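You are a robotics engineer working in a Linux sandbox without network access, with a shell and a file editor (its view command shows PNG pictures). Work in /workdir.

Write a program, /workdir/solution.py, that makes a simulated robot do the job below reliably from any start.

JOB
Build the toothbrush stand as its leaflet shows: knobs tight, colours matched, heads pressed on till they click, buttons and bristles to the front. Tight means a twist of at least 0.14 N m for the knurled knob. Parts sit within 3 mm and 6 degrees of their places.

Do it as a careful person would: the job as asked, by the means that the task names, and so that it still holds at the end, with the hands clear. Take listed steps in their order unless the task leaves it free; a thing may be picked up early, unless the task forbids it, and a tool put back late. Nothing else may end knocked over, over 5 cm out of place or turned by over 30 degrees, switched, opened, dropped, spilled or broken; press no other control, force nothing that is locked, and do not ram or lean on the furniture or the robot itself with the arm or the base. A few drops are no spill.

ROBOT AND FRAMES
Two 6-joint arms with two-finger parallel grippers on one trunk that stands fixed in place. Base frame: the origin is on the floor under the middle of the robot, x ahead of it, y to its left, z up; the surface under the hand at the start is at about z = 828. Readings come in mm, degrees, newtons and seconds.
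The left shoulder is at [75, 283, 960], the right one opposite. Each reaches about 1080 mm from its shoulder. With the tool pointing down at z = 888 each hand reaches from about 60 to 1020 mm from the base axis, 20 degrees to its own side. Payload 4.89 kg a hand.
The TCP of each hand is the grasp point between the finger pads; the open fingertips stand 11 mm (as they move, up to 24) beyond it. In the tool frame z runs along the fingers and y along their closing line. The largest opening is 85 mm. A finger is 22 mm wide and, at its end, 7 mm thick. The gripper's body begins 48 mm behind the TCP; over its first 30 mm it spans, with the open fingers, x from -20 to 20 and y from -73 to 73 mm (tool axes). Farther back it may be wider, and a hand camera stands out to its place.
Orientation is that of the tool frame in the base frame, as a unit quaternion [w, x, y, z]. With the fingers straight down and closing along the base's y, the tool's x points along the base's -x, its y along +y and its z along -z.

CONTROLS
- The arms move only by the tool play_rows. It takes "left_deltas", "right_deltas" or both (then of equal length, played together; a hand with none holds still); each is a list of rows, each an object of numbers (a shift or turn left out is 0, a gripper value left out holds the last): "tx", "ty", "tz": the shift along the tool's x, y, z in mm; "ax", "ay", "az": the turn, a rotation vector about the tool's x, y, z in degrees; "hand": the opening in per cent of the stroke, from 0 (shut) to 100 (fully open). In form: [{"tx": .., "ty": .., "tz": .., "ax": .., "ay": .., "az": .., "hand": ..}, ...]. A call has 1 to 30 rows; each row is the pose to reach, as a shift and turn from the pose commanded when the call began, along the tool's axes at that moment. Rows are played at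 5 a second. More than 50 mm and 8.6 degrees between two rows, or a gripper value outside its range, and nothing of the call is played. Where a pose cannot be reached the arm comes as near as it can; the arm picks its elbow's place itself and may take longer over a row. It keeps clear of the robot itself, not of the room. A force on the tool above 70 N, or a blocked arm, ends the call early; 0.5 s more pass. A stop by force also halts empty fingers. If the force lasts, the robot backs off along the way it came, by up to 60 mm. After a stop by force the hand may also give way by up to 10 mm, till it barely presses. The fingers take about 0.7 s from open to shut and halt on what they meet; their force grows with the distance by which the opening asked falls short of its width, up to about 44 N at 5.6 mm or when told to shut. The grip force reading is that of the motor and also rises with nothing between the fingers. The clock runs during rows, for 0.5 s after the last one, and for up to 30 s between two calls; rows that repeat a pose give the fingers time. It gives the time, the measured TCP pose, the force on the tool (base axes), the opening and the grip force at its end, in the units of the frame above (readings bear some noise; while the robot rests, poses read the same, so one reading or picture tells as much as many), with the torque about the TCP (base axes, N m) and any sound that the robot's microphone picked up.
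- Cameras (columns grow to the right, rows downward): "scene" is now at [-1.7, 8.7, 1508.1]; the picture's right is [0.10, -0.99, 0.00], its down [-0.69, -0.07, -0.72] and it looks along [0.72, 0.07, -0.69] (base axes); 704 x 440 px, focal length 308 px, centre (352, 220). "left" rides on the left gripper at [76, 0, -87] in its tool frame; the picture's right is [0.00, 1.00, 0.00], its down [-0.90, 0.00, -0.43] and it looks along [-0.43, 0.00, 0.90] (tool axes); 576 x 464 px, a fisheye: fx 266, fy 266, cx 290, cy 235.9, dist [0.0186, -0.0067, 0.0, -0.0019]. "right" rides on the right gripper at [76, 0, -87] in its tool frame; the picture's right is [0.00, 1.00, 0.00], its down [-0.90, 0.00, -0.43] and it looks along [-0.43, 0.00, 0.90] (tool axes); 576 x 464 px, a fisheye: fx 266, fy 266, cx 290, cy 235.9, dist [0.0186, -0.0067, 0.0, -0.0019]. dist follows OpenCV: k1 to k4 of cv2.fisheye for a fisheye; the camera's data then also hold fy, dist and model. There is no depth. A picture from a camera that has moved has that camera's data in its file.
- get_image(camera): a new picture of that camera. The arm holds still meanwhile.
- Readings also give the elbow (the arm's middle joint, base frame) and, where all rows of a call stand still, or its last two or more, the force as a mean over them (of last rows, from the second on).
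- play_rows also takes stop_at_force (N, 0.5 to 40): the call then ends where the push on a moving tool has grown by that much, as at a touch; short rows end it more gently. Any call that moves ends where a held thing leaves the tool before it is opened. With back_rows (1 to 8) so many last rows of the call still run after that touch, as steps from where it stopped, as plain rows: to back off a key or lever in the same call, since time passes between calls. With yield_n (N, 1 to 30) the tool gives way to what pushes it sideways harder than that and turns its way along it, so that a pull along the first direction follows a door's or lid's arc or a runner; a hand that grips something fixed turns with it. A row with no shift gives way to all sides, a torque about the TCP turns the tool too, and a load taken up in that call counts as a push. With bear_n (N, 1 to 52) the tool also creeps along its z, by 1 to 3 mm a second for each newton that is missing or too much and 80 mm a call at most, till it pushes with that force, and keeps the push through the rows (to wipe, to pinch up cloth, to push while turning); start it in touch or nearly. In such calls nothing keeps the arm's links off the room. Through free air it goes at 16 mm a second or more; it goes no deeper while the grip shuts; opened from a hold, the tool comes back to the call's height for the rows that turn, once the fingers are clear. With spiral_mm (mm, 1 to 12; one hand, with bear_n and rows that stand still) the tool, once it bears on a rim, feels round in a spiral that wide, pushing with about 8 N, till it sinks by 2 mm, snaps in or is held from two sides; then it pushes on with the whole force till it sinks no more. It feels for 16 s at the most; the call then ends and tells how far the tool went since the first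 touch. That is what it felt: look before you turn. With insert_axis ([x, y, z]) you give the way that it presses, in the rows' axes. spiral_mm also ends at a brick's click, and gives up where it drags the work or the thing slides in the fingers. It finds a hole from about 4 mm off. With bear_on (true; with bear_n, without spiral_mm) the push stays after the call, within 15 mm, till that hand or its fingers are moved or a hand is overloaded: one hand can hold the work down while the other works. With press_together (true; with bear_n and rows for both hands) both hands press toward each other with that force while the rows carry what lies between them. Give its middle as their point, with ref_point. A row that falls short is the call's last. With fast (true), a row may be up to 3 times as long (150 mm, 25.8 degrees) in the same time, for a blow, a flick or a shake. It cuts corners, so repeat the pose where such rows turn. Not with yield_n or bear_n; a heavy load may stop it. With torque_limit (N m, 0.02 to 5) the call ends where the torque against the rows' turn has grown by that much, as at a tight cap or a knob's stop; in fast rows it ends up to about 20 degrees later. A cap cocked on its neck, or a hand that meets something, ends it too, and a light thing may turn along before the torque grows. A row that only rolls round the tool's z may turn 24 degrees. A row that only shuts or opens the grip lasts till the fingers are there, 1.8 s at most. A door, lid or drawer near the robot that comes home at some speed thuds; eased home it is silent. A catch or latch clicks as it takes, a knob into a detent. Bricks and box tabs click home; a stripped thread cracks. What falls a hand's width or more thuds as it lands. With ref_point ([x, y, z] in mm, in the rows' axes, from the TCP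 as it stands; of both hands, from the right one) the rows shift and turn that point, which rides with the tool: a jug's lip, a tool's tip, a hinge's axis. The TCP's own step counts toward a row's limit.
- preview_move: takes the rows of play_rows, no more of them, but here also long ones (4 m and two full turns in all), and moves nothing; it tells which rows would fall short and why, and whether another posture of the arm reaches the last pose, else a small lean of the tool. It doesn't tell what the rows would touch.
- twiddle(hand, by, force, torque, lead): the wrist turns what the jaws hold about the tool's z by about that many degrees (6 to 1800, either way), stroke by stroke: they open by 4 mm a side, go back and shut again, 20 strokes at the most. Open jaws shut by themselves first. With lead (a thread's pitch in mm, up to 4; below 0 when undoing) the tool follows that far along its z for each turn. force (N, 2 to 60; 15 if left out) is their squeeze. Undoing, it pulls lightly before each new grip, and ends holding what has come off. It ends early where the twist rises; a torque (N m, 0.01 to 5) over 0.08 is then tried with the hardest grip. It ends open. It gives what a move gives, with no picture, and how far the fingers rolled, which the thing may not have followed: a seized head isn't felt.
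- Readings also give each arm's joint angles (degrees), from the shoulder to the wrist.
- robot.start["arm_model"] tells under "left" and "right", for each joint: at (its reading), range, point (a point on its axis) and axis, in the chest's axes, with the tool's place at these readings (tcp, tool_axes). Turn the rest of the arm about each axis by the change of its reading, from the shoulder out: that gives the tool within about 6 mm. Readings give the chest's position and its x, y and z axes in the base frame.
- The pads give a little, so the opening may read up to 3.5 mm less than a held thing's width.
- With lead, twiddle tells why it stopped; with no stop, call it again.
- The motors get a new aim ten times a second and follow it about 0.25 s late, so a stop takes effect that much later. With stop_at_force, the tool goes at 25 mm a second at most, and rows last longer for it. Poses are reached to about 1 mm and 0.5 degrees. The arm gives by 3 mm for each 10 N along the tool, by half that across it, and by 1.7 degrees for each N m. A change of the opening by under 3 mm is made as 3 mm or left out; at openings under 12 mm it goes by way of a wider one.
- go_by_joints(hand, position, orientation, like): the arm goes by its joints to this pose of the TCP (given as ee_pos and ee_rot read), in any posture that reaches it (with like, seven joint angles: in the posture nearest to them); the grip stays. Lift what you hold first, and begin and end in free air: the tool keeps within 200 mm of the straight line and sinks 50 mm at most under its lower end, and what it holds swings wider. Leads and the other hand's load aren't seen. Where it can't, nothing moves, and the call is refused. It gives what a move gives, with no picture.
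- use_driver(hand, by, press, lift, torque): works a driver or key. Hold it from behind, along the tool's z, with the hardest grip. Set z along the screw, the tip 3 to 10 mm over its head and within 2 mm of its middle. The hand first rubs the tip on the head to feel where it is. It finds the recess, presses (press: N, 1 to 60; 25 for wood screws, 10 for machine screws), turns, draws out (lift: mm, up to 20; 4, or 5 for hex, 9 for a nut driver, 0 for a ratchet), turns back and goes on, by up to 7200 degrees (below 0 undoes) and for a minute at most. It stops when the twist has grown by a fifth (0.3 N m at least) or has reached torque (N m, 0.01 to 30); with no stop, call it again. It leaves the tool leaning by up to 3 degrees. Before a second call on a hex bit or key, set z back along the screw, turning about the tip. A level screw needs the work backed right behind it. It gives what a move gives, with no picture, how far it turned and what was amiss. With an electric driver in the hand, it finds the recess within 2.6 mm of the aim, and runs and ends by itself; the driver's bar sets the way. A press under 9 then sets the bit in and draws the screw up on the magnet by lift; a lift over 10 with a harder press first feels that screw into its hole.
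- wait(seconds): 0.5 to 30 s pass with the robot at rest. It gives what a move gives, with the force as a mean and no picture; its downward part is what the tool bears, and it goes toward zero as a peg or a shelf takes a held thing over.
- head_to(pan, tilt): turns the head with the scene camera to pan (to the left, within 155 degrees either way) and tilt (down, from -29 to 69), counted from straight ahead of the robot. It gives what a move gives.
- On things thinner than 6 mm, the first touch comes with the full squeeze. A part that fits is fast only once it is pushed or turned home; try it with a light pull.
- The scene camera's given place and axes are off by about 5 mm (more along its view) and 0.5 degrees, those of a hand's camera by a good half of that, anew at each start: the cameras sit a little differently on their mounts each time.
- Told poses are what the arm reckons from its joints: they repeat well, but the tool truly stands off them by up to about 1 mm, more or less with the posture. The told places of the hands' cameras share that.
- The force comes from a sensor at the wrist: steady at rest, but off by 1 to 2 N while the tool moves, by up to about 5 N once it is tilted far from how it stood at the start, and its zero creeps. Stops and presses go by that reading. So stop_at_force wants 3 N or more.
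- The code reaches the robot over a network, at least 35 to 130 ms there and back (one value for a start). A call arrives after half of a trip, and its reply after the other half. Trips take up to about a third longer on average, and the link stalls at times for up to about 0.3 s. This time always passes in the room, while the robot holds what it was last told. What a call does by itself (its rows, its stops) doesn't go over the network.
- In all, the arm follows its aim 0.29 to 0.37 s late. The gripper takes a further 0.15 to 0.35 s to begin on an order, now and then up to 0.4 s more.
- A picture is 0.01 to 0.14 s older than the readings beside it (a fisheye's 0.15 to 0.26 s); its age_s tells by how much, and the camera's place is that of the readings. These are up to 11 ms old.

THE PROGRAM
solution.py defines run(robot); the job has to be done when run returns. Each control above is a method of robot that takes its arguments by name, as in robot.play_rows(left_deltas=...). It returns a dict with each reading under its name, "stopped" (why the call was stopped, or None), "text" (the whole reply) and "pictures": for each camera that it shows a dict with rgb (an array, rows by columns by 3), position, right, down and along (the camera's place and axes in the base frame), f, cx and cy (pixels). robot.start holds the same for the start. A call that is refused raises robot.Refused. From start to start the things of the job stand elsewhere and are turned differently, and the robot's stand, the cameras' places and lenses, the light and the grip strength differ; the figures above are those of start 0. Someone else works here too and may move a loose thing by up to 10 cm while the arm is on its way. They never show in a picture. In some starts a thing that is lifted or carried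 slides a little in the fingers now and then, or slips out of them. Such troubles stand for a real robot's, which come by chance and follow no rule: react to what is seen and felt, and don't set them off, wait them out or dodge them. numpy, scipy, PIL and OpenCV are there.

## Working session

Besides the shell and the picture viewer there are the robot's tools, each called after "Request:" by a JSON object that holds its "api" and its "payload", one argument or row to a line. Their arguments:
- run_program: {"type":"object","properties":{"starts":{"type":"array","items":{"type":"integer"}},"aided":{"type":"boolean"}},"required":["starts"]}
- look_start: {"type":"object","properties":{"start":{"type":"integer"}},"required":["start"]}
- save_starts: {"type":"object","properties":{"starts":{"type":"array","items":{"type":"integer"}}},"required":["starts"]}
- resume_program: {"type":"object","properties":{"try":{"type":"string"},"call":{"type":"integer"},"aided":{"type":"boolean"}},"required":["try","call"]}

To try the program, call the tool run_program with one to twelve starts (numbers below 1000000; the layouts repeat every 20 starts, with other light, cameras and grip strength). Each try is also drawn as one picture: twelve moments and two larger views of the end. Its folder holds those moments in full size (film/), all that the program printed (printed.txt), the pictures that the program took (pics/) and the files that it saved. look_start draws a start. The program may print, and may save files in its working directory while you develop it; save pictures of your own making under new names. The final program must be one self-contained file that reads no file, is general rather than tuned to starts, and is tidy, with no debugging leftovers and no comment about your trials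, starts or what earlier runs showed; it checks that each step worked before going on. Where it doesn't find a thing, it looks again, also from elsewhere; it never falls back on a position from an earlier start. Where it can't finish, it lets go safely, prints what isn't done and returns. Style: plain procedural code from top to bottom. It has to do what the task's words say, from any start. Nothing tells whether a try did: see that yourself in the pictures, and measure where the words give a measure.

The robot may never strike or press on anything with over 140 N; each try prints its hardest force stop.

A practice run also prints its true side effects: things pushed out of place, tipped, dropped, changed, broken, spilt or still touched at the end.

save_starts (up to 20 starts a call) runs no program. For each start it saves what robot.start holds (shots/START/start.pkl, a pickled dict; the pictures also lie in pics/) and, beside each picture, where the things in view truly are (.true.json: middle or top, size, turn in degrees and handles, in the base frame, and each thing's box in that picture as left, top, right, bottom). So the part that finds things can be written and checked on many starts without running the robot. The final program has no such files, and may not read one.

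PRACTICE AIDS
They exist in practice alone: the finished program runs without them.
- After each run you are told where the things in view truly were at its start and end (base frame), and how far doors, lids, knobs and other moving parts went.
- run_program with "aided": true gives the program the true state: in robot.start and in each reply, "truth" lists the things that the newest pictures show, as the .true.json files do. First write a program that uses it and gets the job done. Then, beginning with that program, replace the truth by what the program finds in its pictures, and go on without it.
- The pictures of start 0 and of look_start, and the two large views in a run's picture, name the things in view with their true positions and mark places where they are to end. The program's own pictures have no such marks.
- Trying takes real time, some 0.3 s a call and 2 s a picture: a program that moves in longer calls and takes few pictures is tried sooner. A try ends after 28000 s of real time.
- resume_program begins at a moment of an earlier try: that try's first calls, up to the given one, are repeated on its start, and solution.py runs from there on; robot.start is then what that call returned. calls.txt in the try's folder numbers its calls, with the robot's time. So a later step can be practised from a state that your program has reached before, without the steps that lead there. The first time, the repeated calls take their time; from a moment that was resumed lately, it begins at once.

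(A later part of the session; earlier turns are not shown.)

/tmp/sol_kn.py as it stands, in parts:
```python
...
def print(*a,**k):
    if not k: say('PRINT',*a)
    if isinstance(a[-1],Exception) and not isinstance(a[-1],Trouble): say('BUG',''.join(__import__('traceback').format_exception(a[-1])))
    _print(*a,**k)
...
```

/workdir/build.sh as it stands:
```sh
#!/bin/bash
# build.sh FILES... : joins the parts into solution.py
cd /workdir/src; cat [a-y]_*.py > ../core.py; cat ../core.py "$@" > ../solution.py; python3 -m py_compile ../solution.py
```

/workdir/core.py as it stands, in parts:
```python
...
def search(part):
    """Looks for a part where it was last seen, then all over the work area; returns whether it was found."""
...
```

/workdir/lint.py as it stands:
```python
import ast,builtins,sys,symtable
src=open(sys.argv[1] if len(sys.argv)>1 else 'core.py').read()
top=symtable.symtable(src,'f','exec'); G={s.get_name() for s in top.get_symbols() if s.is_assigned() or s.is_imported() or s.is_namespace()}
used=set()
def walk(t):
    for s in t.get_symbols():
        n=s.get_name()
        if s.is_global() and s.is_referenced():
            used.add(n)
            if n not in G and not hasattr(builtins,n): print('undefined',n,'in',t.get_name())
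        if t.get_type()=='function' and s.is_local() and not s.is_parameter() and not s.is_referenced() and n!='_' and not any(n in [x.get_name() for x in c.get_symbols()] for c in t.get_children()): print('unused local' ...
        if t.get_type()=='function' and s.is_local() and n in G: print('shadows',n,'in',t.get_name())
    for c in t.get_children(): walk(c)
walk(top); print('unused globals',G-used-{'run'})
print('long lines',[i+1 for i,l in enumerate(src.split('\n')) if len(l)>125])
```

```bash
cd /workdir; grep -h "DEVSLIDE\| grip \| down \|PRINT Mis" runs/055_*/out.txt | cut -c1-140; echo; sed -n '/INSTALL/,$p' runs/055_start400/out.txt | cut -c1-170 | sed -n 1,40p
```

```text
 107.5 DEVSLIDE 20 [650.5, 507.6, 897.8, 29.9, 0.5] F=[0.4, -0.3, 0.1] op=15.6
 116.1  grip [-0.4, -0.1, 64.4] err [-0.4, -0.9, 1.4] yaw 70.0 lean 0.0/1 0.31(13) 0.28(11) 0.25(10) 0.79(34) 0.25(12) 0.93(37) v27
 122.1  down 4 N left 3.7 [649.4, 220.2, 915.9, 29.9, 0.5] F=[0.3, -0.9, 0.7] op=15.6
 143.4 PRINT Mishap: the left hand was stopped: stopped in row 15 (left hand): the force on the tool changed by as much as was asked; the co
 201.5  grip [0.1, 0.8, 46.6] err [-0.2, 0.3, 1.3] yaw 92.9 lean 0.1/0 0.81(35) 0.85(34) 0.37(15) 0.21(9) 0.24(10) 0.85(35) v40
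 211.9  down 4 N left 2.9 [662.9, 8.1, 897.3, -29.7, 0.1] F=[0.3, -0.5, 1.0] op=15.9
  89.3 DEVSLIDE 28 [712.6, 416.5, 907.8, -0.1, 0.0] F=[0.1, -0.3, 0.2] op=15.6
  90.7 PRINT Mishap: the left hand was stopped: stopped in row 5 (left hand): the held thing left the tool; the commanded pose is now the me
 147.9  grip [-1.0, 0.4, 45.3] err [-0.4, 0.5, 2.3] yaw -92.0 lean 0.3/1 0.79(31) 0.26(10) 0.38(14) 0.07(3) 0.12(5) 0.82(33) v33
 151.5  down 4 N left 77.1 [718.0, 163.5, 970.3, -0.1, 0.1] F=[-0.5, 0.4, -0.7] op=14.8
 152.7  grip [-1.2, 0.8, 45.4] err [0.2, 0.1, 1.7] yaw -92.0 lean 0.1/0 0.75(30) 0.75(30) 0.25(9) 0.13(5) 0.12(5) 0.78(31) v34
 158.3  down 4 N left 4.2 [718.0, 163.6, 897.5, 0.3, 0.1] F=[-0.5, 0.1, 0.8] op=14.8
 169.2 DEVSLIDE 24 [699.5, 335.5, 903.8, 45.2, 0.0] F=[0.2, -0.1, 0.4] op=16.0
 181.6  grip [-0.7, 0.2, 69.1] err [0.7, 0.1, 1.7] yaw -91.0 lean 0.2/0 0.16(6) 0.19(7) 0.18(7) 0.88(35) 0.49(21) 0.95(38) v37
 186.8  down 4 N left 47.7 [688.3, -47.0, 964.7, 29.5, -0.4] F=[-0.5, 0.3, -0.9] op=14.8
 191.0  down 9 N left 3.7 [688.2, -46.6, 920.7, 29.5, -0.4] F=[0.5, 0.5, 1.0] op=14.8
 107.9 DEVSLIDE 28 [696.2, 456.9, 906.6, -75.0, -0.2] F=[-0.3, -0.1, 0.2] op=15.8
 116.2  grip [0.8, -0.3, 74.2] err [-1.0, -0.4, 1.2] yaw 2.0 lean 0.1/0 0.21(9) 0.18(7) 0.15(6) 0.71(32) 0.65(30) 0.80(37) v27
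 121.6  down 4 N left 3.1 [773.9, 166.2, 924.7, -30.0, 0.1] F=[0.4, 0.2, 0.6] op=15.8
 149.9 DEVSLIDE 24 [775.7, 460.9, 901.9, 60.1, -19.8] F=[0.1, -0.2, -0.5] op=14.9
 161.8  grip [21.1, 0.2, 66.3] err [0.4, 1.0, 0.0] yaw 74.7 lean 0.2/0 0.41(17) 0.29(12) 0.24(9) 0.69(27) 0.35(14) 0.79(31) v32
 167.9  down 4 N left 2.9 [777.1, -47.1, 919.9, 30.4, -19.9] F=[0.7, -0.3, 0.6] op=14.9
  91.6 DEVSLIDE 28 [758.4, 469.9, 906.6, 0.2, -0.1] F=[0.0, -0.2, -0.1] op=15.6
 100.1  grip [0.2, -0.7, 74.2] err [-0.1, -0.3, 0.7] yaw 150.0 lean 0.3/0 0.23(9) 0.26(11) 0.37(15) 0.78(36) 0.82(37) 0.91(41) v25
 105.8  down 4 N left 3.0 [775.6, 151.5, 924.6, -0.2, 0.0] F=[0.3, 0.0, 0.8] op=15.6
 116.9 DEVSLIDE 24 [688.9, 491.0, 902.9, 45.0, 0.1] F=[0.1, -0.3, 0.1] op=14.7
 129.9  grip [-0.3, -0.3, 69.8] err [-0.5, -0.2, 1.2] yaw -2.1 lean 0.7/0 0.06(2) 0.30(11) 0.30(11) 0.97(37) 0.20(8) 1.00(38) v28
 137.1  down 4 N left 3.6 [740.1, -58.1, 920.8, 29.9, -0.0] F=[0.2, 0.0, 0.9] op=14.7
  93.8 DEVSLIDE 29 [643.6, 333.5, 907.5, 90.0, 0.0] F=[-1.2, -0.6, -0.4] op=16.0
 102.5  grip [-0.1, 0.1, 74.9] err [0.2, 1.1, 0.3] yaw 152.1 lean 0.5/1 0.19(8) 0.19(8) 0.20(8) 0.86(38) 0.89(40) 0.87(39) v25
 108.3  down 4 N left 3.1 [751.5, 100.5, 925.4, 29.7, 0.1] F=[0.1, -0.2, -0.4] op=16.0
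 119.0 DEVSLIDE 26 [626.2, 415.3, 904.4, -0.0, -0.0] F=[-0.9, -0.2, -0.4] op=15.2
 132.3  grip [-0.3, 0.8, 72.2] err [-0.1, 0.6, 0.5] yaw 42.0 lean 0.2/1 0.26(10) 0.30(12) 0.19(7) 0.81(34) 0.34(15) 0.90(37) v28
 138.2  down 4 N left 2.7 [649.0, -86.5, 922.2, 0.0, 0.0] F=[0.3, -0.1, -0.4] op=14.8
  89.6 DEVSLIDE 29 [673.8, 418.3, 908.0, 0.3, 0.2] F=[-0.3, 0.2, 0.0] op=15.7
  97.3  grip [0.1, -0.0, 74.6] err [-0.8, -0.4, 1.1] yaw -121.6 lean 0.1/1 0.16(6) 0.35(14) 0.24(9) 0.85(41) 0.79(38) 0.92(44) v25
 103.0  down 4 N left 3.6 [680.5, 173.7, 925.9, -0.2, 0.1] F=[-0.5, 0.1, 1.0] op=15.7
 113.2 DEVSLIDE 26 [625.7, 422.1, 905.0, 0.2, -0.2] F=[0.0, 0.7, 0.3] op=14.8
 126.7  grip [0.4, -0.6, 72.0] err [-0.8, -0.6, 1.5] yaw 43.4 lean 0.3/0 0.30(11) 0.16(6) 0.37(14) 0.90(36) 0.82(33) 0.95(38) v28
 132.4  down 4 N left 3.2 [677.3, -37.4, 923.0, 0.2, -0.3] F=[-0.2, 0.3, 0.2] op=14.8
  91.3 DEVSLIDE 28 [668.7, 352.3, 906.7, 0.3, 0.2] F=[-0.1, 0.3, 0.2] op=14.8
  99.2  grip [-0.1, 1.2, 74.3] err [0.4, 1.7, 0.3] yaw -179.5 lean 0.5/1 0.15(6) 0.21(8) 0.24(9) 0.85(35) 0.81(35) 0.88(36) v25
 104.1  down 4 N left 76.6 [613.0, 72.5, 997.9, -0.1, 0.2] F=[-0.1, 0.2, -0.3] op=14.8
 105.2  grip [-0.1, 1.2, 74.2] err [0.3, 2.1, -0.1] yaw -179.5 lean 0.1/1 0.78(32) 0.76(31) 0.12(5) 0.33(16) 0.40(19) 0.80(33) v26
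 107.8  down 4 N left 77.1 [612.9, 72.0, 998.3, -0.1, 0.2] F=[0.3, 0.1, -0.3] op=14.8
 112.5  down 4 N left 78.2 [611.0, 72.3, 999.4, -0.1, 0.2] F=[0.2, 0.3, 0.5] op=14.8
 116.0  down 4 N left 78.1 [615.6, 71.9, 999.3, 0.3, 0.2] F=[-0.1, 0.3, 0.7] op=14.8
 122.6  down 4 N left 3.3 [613.6, 72.9, 924.5, -0.2, 0.2] F=[0.1, 0.2, 1.5] op=14.8
 133.8 DEVSLIDE 24 [626.5, 454.4, 902.6, 0.3, 0.3] F=[0.1, 0.4, 0.5] op=15.5
 146.0  grip [0.3, 0.9, 70.2] err [0.1, 2.1, 0.7] yaw 9.1 lean 0.2/0 0.25(10) 0.23(9) 0.31(12) 0.88(37) 0.19(8) 0.88(37) v29
 152.4  down 4 N left 19.6 [744.2, -95.2, 936.8, -0.1, 0.3] F=[0.0, 0.1, 0.1] op=15.3
 155.3  down 9 N left 3.2 [744.0, -95.4, 920.4, -0.1, 0.3] F=[-4.6, 4.9, 5.1] op=15.3
  91.8 DEVSLIDE 20 [680.5, 365.6, 899.2, 0.2, 0.3] F=[0.1, -0.5, 0.5] op=14.7
 100.3  grip [-0.3, 0.3, 66.3] err [-0.9, 0.3, 1.1] yaw -134.5 lean 0.5/1 0.35(13) 0.39(15) 0.47(18) 0.95(39) 0.15(6) 0.95(38) v25
 106.5  down 4 N left 3.5 [715.6, 45.4, 917.3, 0.1, 0.2] F=[0.0, -0.5, 0.5] op=14.7
 117.1 DEVSLIDE 28 [636.3, 405.2, 907.3, 0.4, -10.0] F=[-0.4, -0.5, 1.1] op=14.7
 130.4  grip [12.2, 0.1, 74.0] err [-2.1, 1.0, 1.6] yaw -45.5 lean 0.1/0 0.12(5) 0.22(8) 0.21(8) 0.77(33) 0.62(28) 0.70(31) v28
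 136.2  down 4 N left 3.9 [753.0, -162.5, 926.4, -30.1, -9.9] F=[0.0, 0.1, 1.2] op=14.7

  82.3 INSTALL spacer -106.0 cpu 6
  82.3  plan ('left', [650.0, 509.0, 879.0, 30.0, 0.0], 30, [649.0, 220.0, 851.0], 0)
  86.5  find spacer True [650.1, 508.5, 832.3] err [0.1, -0.5, 0.8] yaw 70.0 lean 0.0/0 0.98(47) v24
  86.5  find beaker False [632.1, 307.3, 832.3] err [0.1, 0.3, 0.8] yaw 122.0 lean 0.0/0  v24
  94.7  find beaker True [632.2, 307.8, 832.3] err [0.2, 0.8, 0.8] yaw 122.0 lean 0.0/0 0.93(169) v26
 107.5 DEVSLIDE 20 [650.5, 507.6, 897.8, 29.9, 0.5] F=[0.4, -0.3, 0.1] op=15.6
 116.1  stand True [656.5, 114.4, 850.8] -86.13 1.00(192)
 116.1  grip [-0.4, -0.1, 64.4] err [-0.4, -0.9, 1.4] yaw 70.0 lean 0.0/1 0.31(13) 0.28(11) 0.25(10) 0.79(34) 0.25(12) 0.93(37) v27
 117.8  poise miss [-0.1, -0.0, 0.1] [649.6, 220.3, 992.6, 29.9, 0.5] F=[0.0, -0.1, -0.2] op=15.6
 122.1  down 4 N left 3.7 [649.4, 220.2, 915.9, 29.9, 0.5] F=[0.3, -0.9, 0.7] op=15.6
 125.1  inspect spacer True True [-0.6, 0.5, 0.0] err [-0.2, 0.7, 1.3] yaw 72.9 lean 0.0/0 z -0.3 0.71(34) v28
 125.1 INSTALL spacer 106.0 cpu 8
 125.1  plan ('left', [626.0, 396.0, 879.0, -30.0, 0.0], -30, [664.0, 9.0, 851.0], 0)
 128.7  find spacer True [626.4, 396.1, 832.3] err [-0.6, 0.1, 0.8] yaw 93.0 lean 0.0/0 0.96(46) 0.56(22) 0.56(27) v29
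 128.7  find beaker False [632.2, 307.8, 832.3] err [0.2, 0.8, 0.8] yaw 122.0 lean 0.0/0  v29
 136.9  find beaker True [631.9, 307.8, 832.3] err [-0.1, 0.8, 0.8] yaw 122.0 lean 0.0/0 0.95(172) v31
 143.4 PRINT Mishap: the left hand was stopped: stopped in row 15 (left hand): the force on the tool changed by as much as was asked; the commanded pose now lies on the r
 143.4 RECOVER [628.5, 393.3, 918.6, -25.4, -0.3] F=[-0.2, 1.7, 5.2] op=85.0
 158.2  find spacer True [627.0, 396.1, 832.3] err [0.0, 0.1, 0.8] yaw 93.0 lean 0.0/0 0.95(137) 0.95(137) 0.24(35) 0.21(30) 0.21(30) 0.23(33) v34
 179.8  find spacer True [626.6, 396.1, 832.3] err [-0.4, 0.1, 0.8] yaw 93.0 lean 0.0/0 0.87(209) 0.87(209) 0.23(54) 0.30(71) 0.85(204) v39
 179.8  examined True err [-0.4, 0.1, 0.8] yaw 93.0 lean 0.0/0 [-0.0, 0.0, 1.0]
 179.8  plan ('left', [627.0, 396.0, 879.0, -30.0, 0.0], -30, [664.0, 9.0, 851.0], 0)
 189.1  took True [626.5, 395.9, 879.8, -30.2, 0.1] F=[-0.1, -0.1, -0.2] op=15.9
 201.5  stand True [656.1, 114.6, 850.8] -86.13 1.00(192)
 201.5  grip [0.1, 0.8, 46.6] err [-0.2, 0.3, 1.3] yaw 92.9 lean 0.1/0 0.81(35) 0.85(34) 0.37(15) 0.21(9) 0.24(10) 0.85(35) v40
 207.5  poise miss [0.5, -0.4, 0.2] [662.6, 8.4, 974.7, -29.7, 0.1] F=[0.1, -0.3, -0.3] op=15.9
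 211.9  down 4 N left 2.9 [662.9, 8.1, 897.3, -29.7, 0.1] F=[0.3, -0.5, 1.0] op=15.9
 215.7  inspect spacer True True [-0.6, -0.2, 0.0] err [-0.3, 0.6, 1.3] yaw 96.9 lean 0.0/0 z -0.5 0.65(31) v41
 220.5 PRINT Not done: plate, knob, knob, blue handle, pink handle, green handle, orange handle, blue head, pink head, green head, orange head, beaker
 220.5 END
```

```bash
cd /workdir && cat > t_gz.py <<'E'
import sys,glob,re,numpy as np,collections
Z=collections.defaultdict(list)
for f in sorted(glob.glob('runs/0[2-5]*/out.txt')):
    t=open(f).read()
    if 'DEV' in t or 'INSTALL beaker' not in t: continue
    for blk in t.split('INSTALL ')[1:]:
        kind=blk.split('\n')[0].split()[-4]
        m=re.search(r' grip \[([^\]]*)\] (err \[[^\]]*\])?.* ([\d.]+)\((\d+)\) v(\d+)',blk)
        if m:
            g=[float(x) for x in m[1].split(',')]; e=eval(m[2][4:]) if m[2] else [0,0,0]
            Z[kind].append((np.linalg.norm(g),np.linalg.norm(e),float(m[3]),f[5:-8],m[5],g,e,'PRINT Mis' in blk))
for k,L in Z.items():
    med=np.median([l[0] for l in L]); print(k,len(L),'median',round(med,1))
    for l in L:
        if (l[0]>med+7 and k not in('plate',)) or l[1]>4.5: print('   ',l[3],'v'+l[4],l[5],l[6],l[2],l[7])
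E
python3 t_gz.py | cut -c1-120 | head -70
```

```text
spacer 210 median 46.2
    026_start111 v148 [15.8, 0.2, 48.2] [50.2, -323.4, 96.0] 0.27 True
    030_start150 v36 [26.6, 0.0, 51.3] [-0.4, -0.2, 1.7] 0.87 True
    040_start229 v25 [-0.3, 1.3, 68.6] [0.0, 1.8, 0.2] 0.85 False
    046_start257 v26 [0.5, 0.4, 68.4] [-0.2, 0.3, 1.6] 0.9 False
plate 103 median 23.0
    030_start139 v33 [-44.6, -1.3, 28.0] [-1.5, 0.9, 5.7] 0.0 True
    030_start150 v41 [-0.4, -1.4, 29.2] [-1.9, -0.4, 9.7] 0.0 True
    030_start152 v31 [-0.1, -3.3, 25.8] [-0.4, 0.3, 21.4] 0.05 True
knob 196 median 26.6
handle 392 median 108.1
    022_start90 v42 [17.8, -1.0, 109.1] [0.4, -0.7, 31.3] 0.39 True
    024_start106 v67 [3.3, 0.4, 102.9] [-1.3, -3.7, 5.3] 0.31 False
    025_start104 v50 [35.3, -0.3, 94.3] [-6.9, -6.8, 6.8] 0.38 False
    032_start151 v55 [-0.7, -0.9, 139.0] [1.1, 0.2, 0.3] 0.49 False
    032_start151 v60 [-1.9, 0.2, 125.0] [0.2, -1.2, 0.1] 0.65 False
    040_start223 v55 [2.4, -0.2, 98.1] [-3.6, -3.5, 9.1] 0.49 False
    040_start224 v44 [33.2, -0.6, 104.4] [3.9, 2.5, -2.2] 0.54 False
    040_start224 v54 [-0.7, -0.4, 134.5] [0.2, -0.4, -0.1] 0.56 False
    043_start233 v64 [21.9, 0.6, 132.7] [-0.7, 1.0, -0.6] 0.7 False
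    043_start234 v46 [3.0, 0.0, 96.7] [-4.4, -5.5, 11.1] 0.51 False
    044_start244 v54 [34.0, 0.1, 97.5] [-1.9, -4.5, 3.1] 0.61 False
    044_start245 v42 [16.2, 0.7, 103.9] [0.4, -2.9, 3.7] 0.69 False
    044_start247 v50 [1.1, -0.2, 151.6] [-6.1, 1.1, -10.7] 0.32 True
    044_start254 v42 [-0.6, 0.0, 108.1] [7.4, 18.4, 31.8] 0.18 True
head 388 median 56.1
    029_start138 v64 [1.7, 0.3, 59.2] [-3.0, -0.7, -3.4] 0.81 False
    030_start140 v267 [1.8, 1.6, 57.8] [-1.6, 0.2, -5.7] 0.4 True
beaker 101 median 73.0
    028_start123 v76 [4.2, 0.7, 99.7] [-2.0, -0.4, 2.2] 0.86 True
```

```bash
cd /workdir && sed -n '/INSTALL beaker/,$p' runs/028_start123/out.txt | cut -c1-190 | head -40; sed -n '/INSTALL beaker/,$p' runs/052_start285/out.txt | cut -c1-190 | head -14; grep -n "^def rating" -A32 solution.py; grep -n "^def best_placing" -A45 solution.py
```

```text
 303.1 INSTALL beaker 159.0 cpu 28
 303.1  plan ('left', [611.0, 336.0, 905.0, 30.0, 0.0], 30, [642.0, -37.0, 850.0], 0)
 306.9  find beaker True [568.0, 373.4, 831.9] err [-1.0, 1.4, 0.4] yaw -153.0 lean 0.0/0 0.75(66) v66
 306.9  took False [610.6, 336.7, 957.3, 29.9, 0.1] F=[-0.4, -0.2, -0.4] op=73.6
 306.9  plan ('left', [568.0, 373.0, 905.0, 30.0, 0.0], 30, [642.0, -37.0, 850.0], 0)
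 308.5  find beaker True [568.1, 373.0, 831.9] err [-0.9, 1.0, 0.4] yaw -153.0 lean 0.0/0 0.87(78) v67
 314.2  took True [568.3, 372.9, 904.9, 30.3, 0.4] F=[-0.2, -0.1, 0.5] op=55.5
 320.8 DROPPED beaker [568.3, 256.3, 951.4, 30.3, 0.0] F=[-0.1, 1.0, -0.2] op=0.0 [([568.0, 298.0, 879.0], 61.0, 13)]
 320.8   ! travel dev drop 
 320.8 PRINT Mishap: dev drop
 320.8 RECOVER [568.3, 256.3, 951.4, 30.3, 0.0] F=[-0.1, 1.0, -0.2] op=0.0
 336.8  find beaker True [568.3, 289.1, 838.9] err [-0.9, 0.7, 1.3] yaw -151.0 lean 13.2/13 0.72(198) 0.74(203) 0.66(182) v70
 357.7  find beaker True [567.9, 289.2, 838.5] err [-1.0, 0.8, 0.9] yaw -151.1 lean 13.1/13 0.67(307) 0.67(304) v75
 357.7  examined True err [-1.0, 0.8, 0.9] yaw -151.1 lean 13.1/13 [-0.02, 0.23, 0.97]
 357.7  plan ('left', [567.0, 305.0, 910.0, 15.0, 0.0], 30, [642.0, -37.0, 850.0], 0)
 369.1  took True [567.0, 304.9, 914.8, 14.7, -0.3] F=[-2.1, 0.8, 11.2] op=58.0
 378.5  stand True [669.2, 120.3, 850.4] -99.63 0.97(111)
 378.5  grip [4.2, 0.7, 99.7] err [-2.0, -0.4, 2.2] yaw -155.9 lean 1.3/1 0.17(7) 0.20(8) 0.40(17) 0.74(31) 0.72(31) 0.86(37) v76
 381.2  poise miss [-0.2, -0.0, 3.5] [644.7, -35.9, 954.7, 30.0, -1.3] F=[-1.6, 0.2, -0.5] op=54.5
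 382.5  down 4 N left 4.6 [644.1, -36.1, 951.8, 30.0, -1.3] F=[-1.2, -0.1, 0.8] op=54.5
 387.9  stand True [668.8, 119.5, 850.4] -99.61 1.00(192) 1.00(192)
 387.9  inspect beaker True True [0.9, 0.7, 0.0] err [-1.1, 0.7, 0.9] yaw 179.4 lean 0.4/0 z 0.1 0.63(116) v78
 391.6 PRINT Not done: spacer, plate, knob, knob, blue handle, pink handle, green handle, orange handle, blue head, pink head, green head, orange head
 391.6 END
 796.8 INSTALL beaker 159.0 cpu 35
 796.8  plan ('left', [694.0, 363.0, 905.0, -30.0, 0.0], -75, [783.0, 205.0, 850.0], 0)
 806.6  find beaker True [694.2, 362.6, 831.9] err [0.2, 0.6, 0.4] yaw -178.0 lean 0.0/0 0.86(78) v73
 812.4  took True [694.5, 362.6, 904.9, -29.9, -0.1] F=[-0.5, 0.5, 0.4] op=55.9
 818.7  stand False [757.6, 48.2, 850.4] 80.69 0.00(0)
 818.7  grip [-0.5, -0.6, 72.7] err [0.0, -0.7, 0.2] yaw -177.1 lean 0.6/1 1.00(39) 1.00(39) 0.78(31) 0.30(13) 0.11(5) 1.00(39) v74
 822.4  poise miss [0.4, 0.3, 0.2] [783.5, 204.6, 930.8, -75.0, 0.6] F=[-0.5, 0.3, -0.2] op=55.9
 823.9  down 4 N left 3.3 [783.9, 203.7, 923.3, -75.0, 0.5] F=[-0.7, 0.1, 0.5] op=55.9
 831.6  stand True [757.5, 47.3, 850.4] 80.77 0.43(81) 0.43(81)
 831.6  inspect beaker True True [1.4, -2.2, 0.0] err [-0.2, -1.0, 0.9] yaw 37.7 lean 1.5/0 z -0.3 0.58(107) v76
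 840.3  label 0.8 err [0.7, -0.2, 0.4] yaw 0.6 lean 0.0/0 v77
 840.3  label 0.3 err [0.9, 0.3, 0.4] yaw 0.1 lean 0.0/0 v77
 840.3  label 0.2 err [-0.9, 0.5, 0.4] yaw -0.0 lean 0.0/0 v77
 840.3  label None err [-0.6, -0.3, 0.4] yaw -80.0 lean 0.0/0 v77
1463:def rating(hand, pose, rise, balls, blocks):
1464-    """What it costs in reach, room and tilt to come down on a pose; infinite if it can't be done."""
1465-    spare = min(arm_shape(hand, pose)[0], arm_shape(hand, raised(pose, rise))[0])
1466-    if abs(pose[4]) > 70 or spare < 2 or clearance(hand, pose, balls, blocks)[1] < 1.5:
1467-        return np.inf
1468-    gap = min(clearance(hand, raised(pose, height), balls, blocks)[1] for height in (12, 40))
1469-    return np.inf if gap < 3 else max(0, 25 - spare) / 15 + max(0, 14 - gap) / 3 + (pose[4] / 42) ** 2
1470-
1471-
1472-def clear_height(part, pose):
1473-    """How far above a grasp the fingertips are clear of the part's top."""
1474-    radius, height = SIZE[part["kind"]]
1475-    top = middle_of(part)[2] + max(height / 2 * abs(part["axes"][2, 2]), radius)
1476-    return max(30.0, top + 42 - pose[2])
1477-
1478-
1479-def best_placing(hand, part, grip, targets, blocks, start_yaw, limit=np.inf):
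1480-    """The cheapest way to bring a gripped part to one of the targets: cost, target, tool yaw."""
1481-    best = (limit, None, None)
1482-    for number, (foot, rise, yaws, lean) in enumerate(targets):
1483-        balls = gripper_shape(wide(part))
1484-        if lean:
1485-            balls = np.r_[balls, load_shape(dict(part, grip=grip))]
1486-        options = [(0.15 * number + (yaw / 100) ** 2 + abs(yaw - start_yaw) / 200, yaw)
1487-                   for yaw in (yaws if lean else tool_yaws(grip, yaws))]
1488-        for cost, yaw in sorted(options):
1489-            if cost < best[0]:
1490-                cost += rating(hand, pose_for(grip, foot, yaw, lean), rise + 12, balls, blocks)
1491-                best = min(best, (cost, targets[number], yaw), key=lambda option: option[0])
1492-    return best
1493-
1494-
1495-def times_tried(part, pose):
1479:def best_placing(hand, part, grip, targets, blocks, start_yaw, limit=np.inf):
1480-    """The cheapest way to bring a gripped part to one of the targets: cost, target, tool yaw."""
1481-    best = (limit, None, None)
1482-    for number, (foot, rise, yaws, lean) in enumerate(targets):
1483-        balls = gripper_shape(wide(part))
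1484-        if lean:
1485-            balls = np.r_[balls, load_shape(dict(part, grip=grip))]
1486-        options = [(0.15 * number + (yaw / 100) ** 2 + abs(yaw - start_yaw) / 200, yaw)
1487-                   for yaw in (yaws if lean else tool_yaws(grip, yaws))]
1488-        for cost, yaw in sorted(options):
1489-            if cost < best[0]:
1490-                cost += rating(hand, pose_for(grip, foot, yaw, lean), rise + 12, balls, blocks)
1491-                best = min(best, (cost, targets[number], yaw), key=lambda option: option[0])
1492-    return best
1493-
1494-
1495-def times_tried(part, pose):
1496-    """How often the part has been reached for in much this way."""
1497-    return sum(np.linalg.norm(pose[:3] - tried[:3]) < 12 and abs(wrap(2 * (pose[3] - tried[3]))) < 50
1498-               and abs(pose[4] - tried[4]) < 15 for tried in part.get("tried", ()))
1499-
1500-
1501-def choose_grip(part, targets):
1502-    """The best hand, grasp pose, target and yaw at the target; None if there is no way."""
1503-    blocks = obstacles([part])
1504-    options = [(cost + 0.8 * (hand != state["working"]) + 3 * times_tried(part, pose), hand, pose)
1505-               for pose, cost in grasps(part) for hand in state["mount"]]
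1506-    best, plan, hopeless = np.inf, None, set()
1507-    for cost, hand, pose in sorted(options, key=lambda option: option[0]):
1508-        if cost >= best:
1509-            break
1510-        if (hand, pose[4]) in hopeless:
1511-            continue
1512-        cost += rating(hand, pose, clear_height(part, pose), gripper_shape(wide(part)), blocks)
1513-        if cost < best:
1514-            grip = grip_at(part, pose[:3], tool_axes(pose))
1515-            more, target, yaw = best_placing(hand, part, grip, targets, blocks, pose[3], best - cost)
1516-            if target is not None:
1517-                best, plan = cost + more, (hand, pose, target, yaw)
1518-            elif plan is None and part["kind"] in ("spacer", "knob", "beaker") and upright(part):
1519-                hopeless.add((hand, pose[4]))
1520-    return plan
1521-
1522-
1523-def pinches(part):
1524-    """Ways to pinch a part anyhow, be it askew, by its ends or by its top alone: cost, pose and opening."""
```

```bash
cd /workdir && ./build.sh /dev/null && diff old/solution_053_final.py solution.py; md5sum solution.py; python3 lint.py 2>&1 | grep -v "unused local\|shadows"; grep -n "truth\|open(\|pickle\|DEV\|say(" solution.py; ls -d runs/*_start4[23]? 2>/dev/null; cp solution.py old/solution_056_final.py
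```

```text
54c54
< SAG = {"handle": 32.0}  # the room left under a carried part that can slide far down in the fingers and still be held
---
> SAG = {"spacer": 24.0, "handle": 32.0}  # the room left under a carried part that can slide far down in the fingers
6dedbcfc11b4865fcda27e320a804387  solution.py
unused globals set()
long lines []
```

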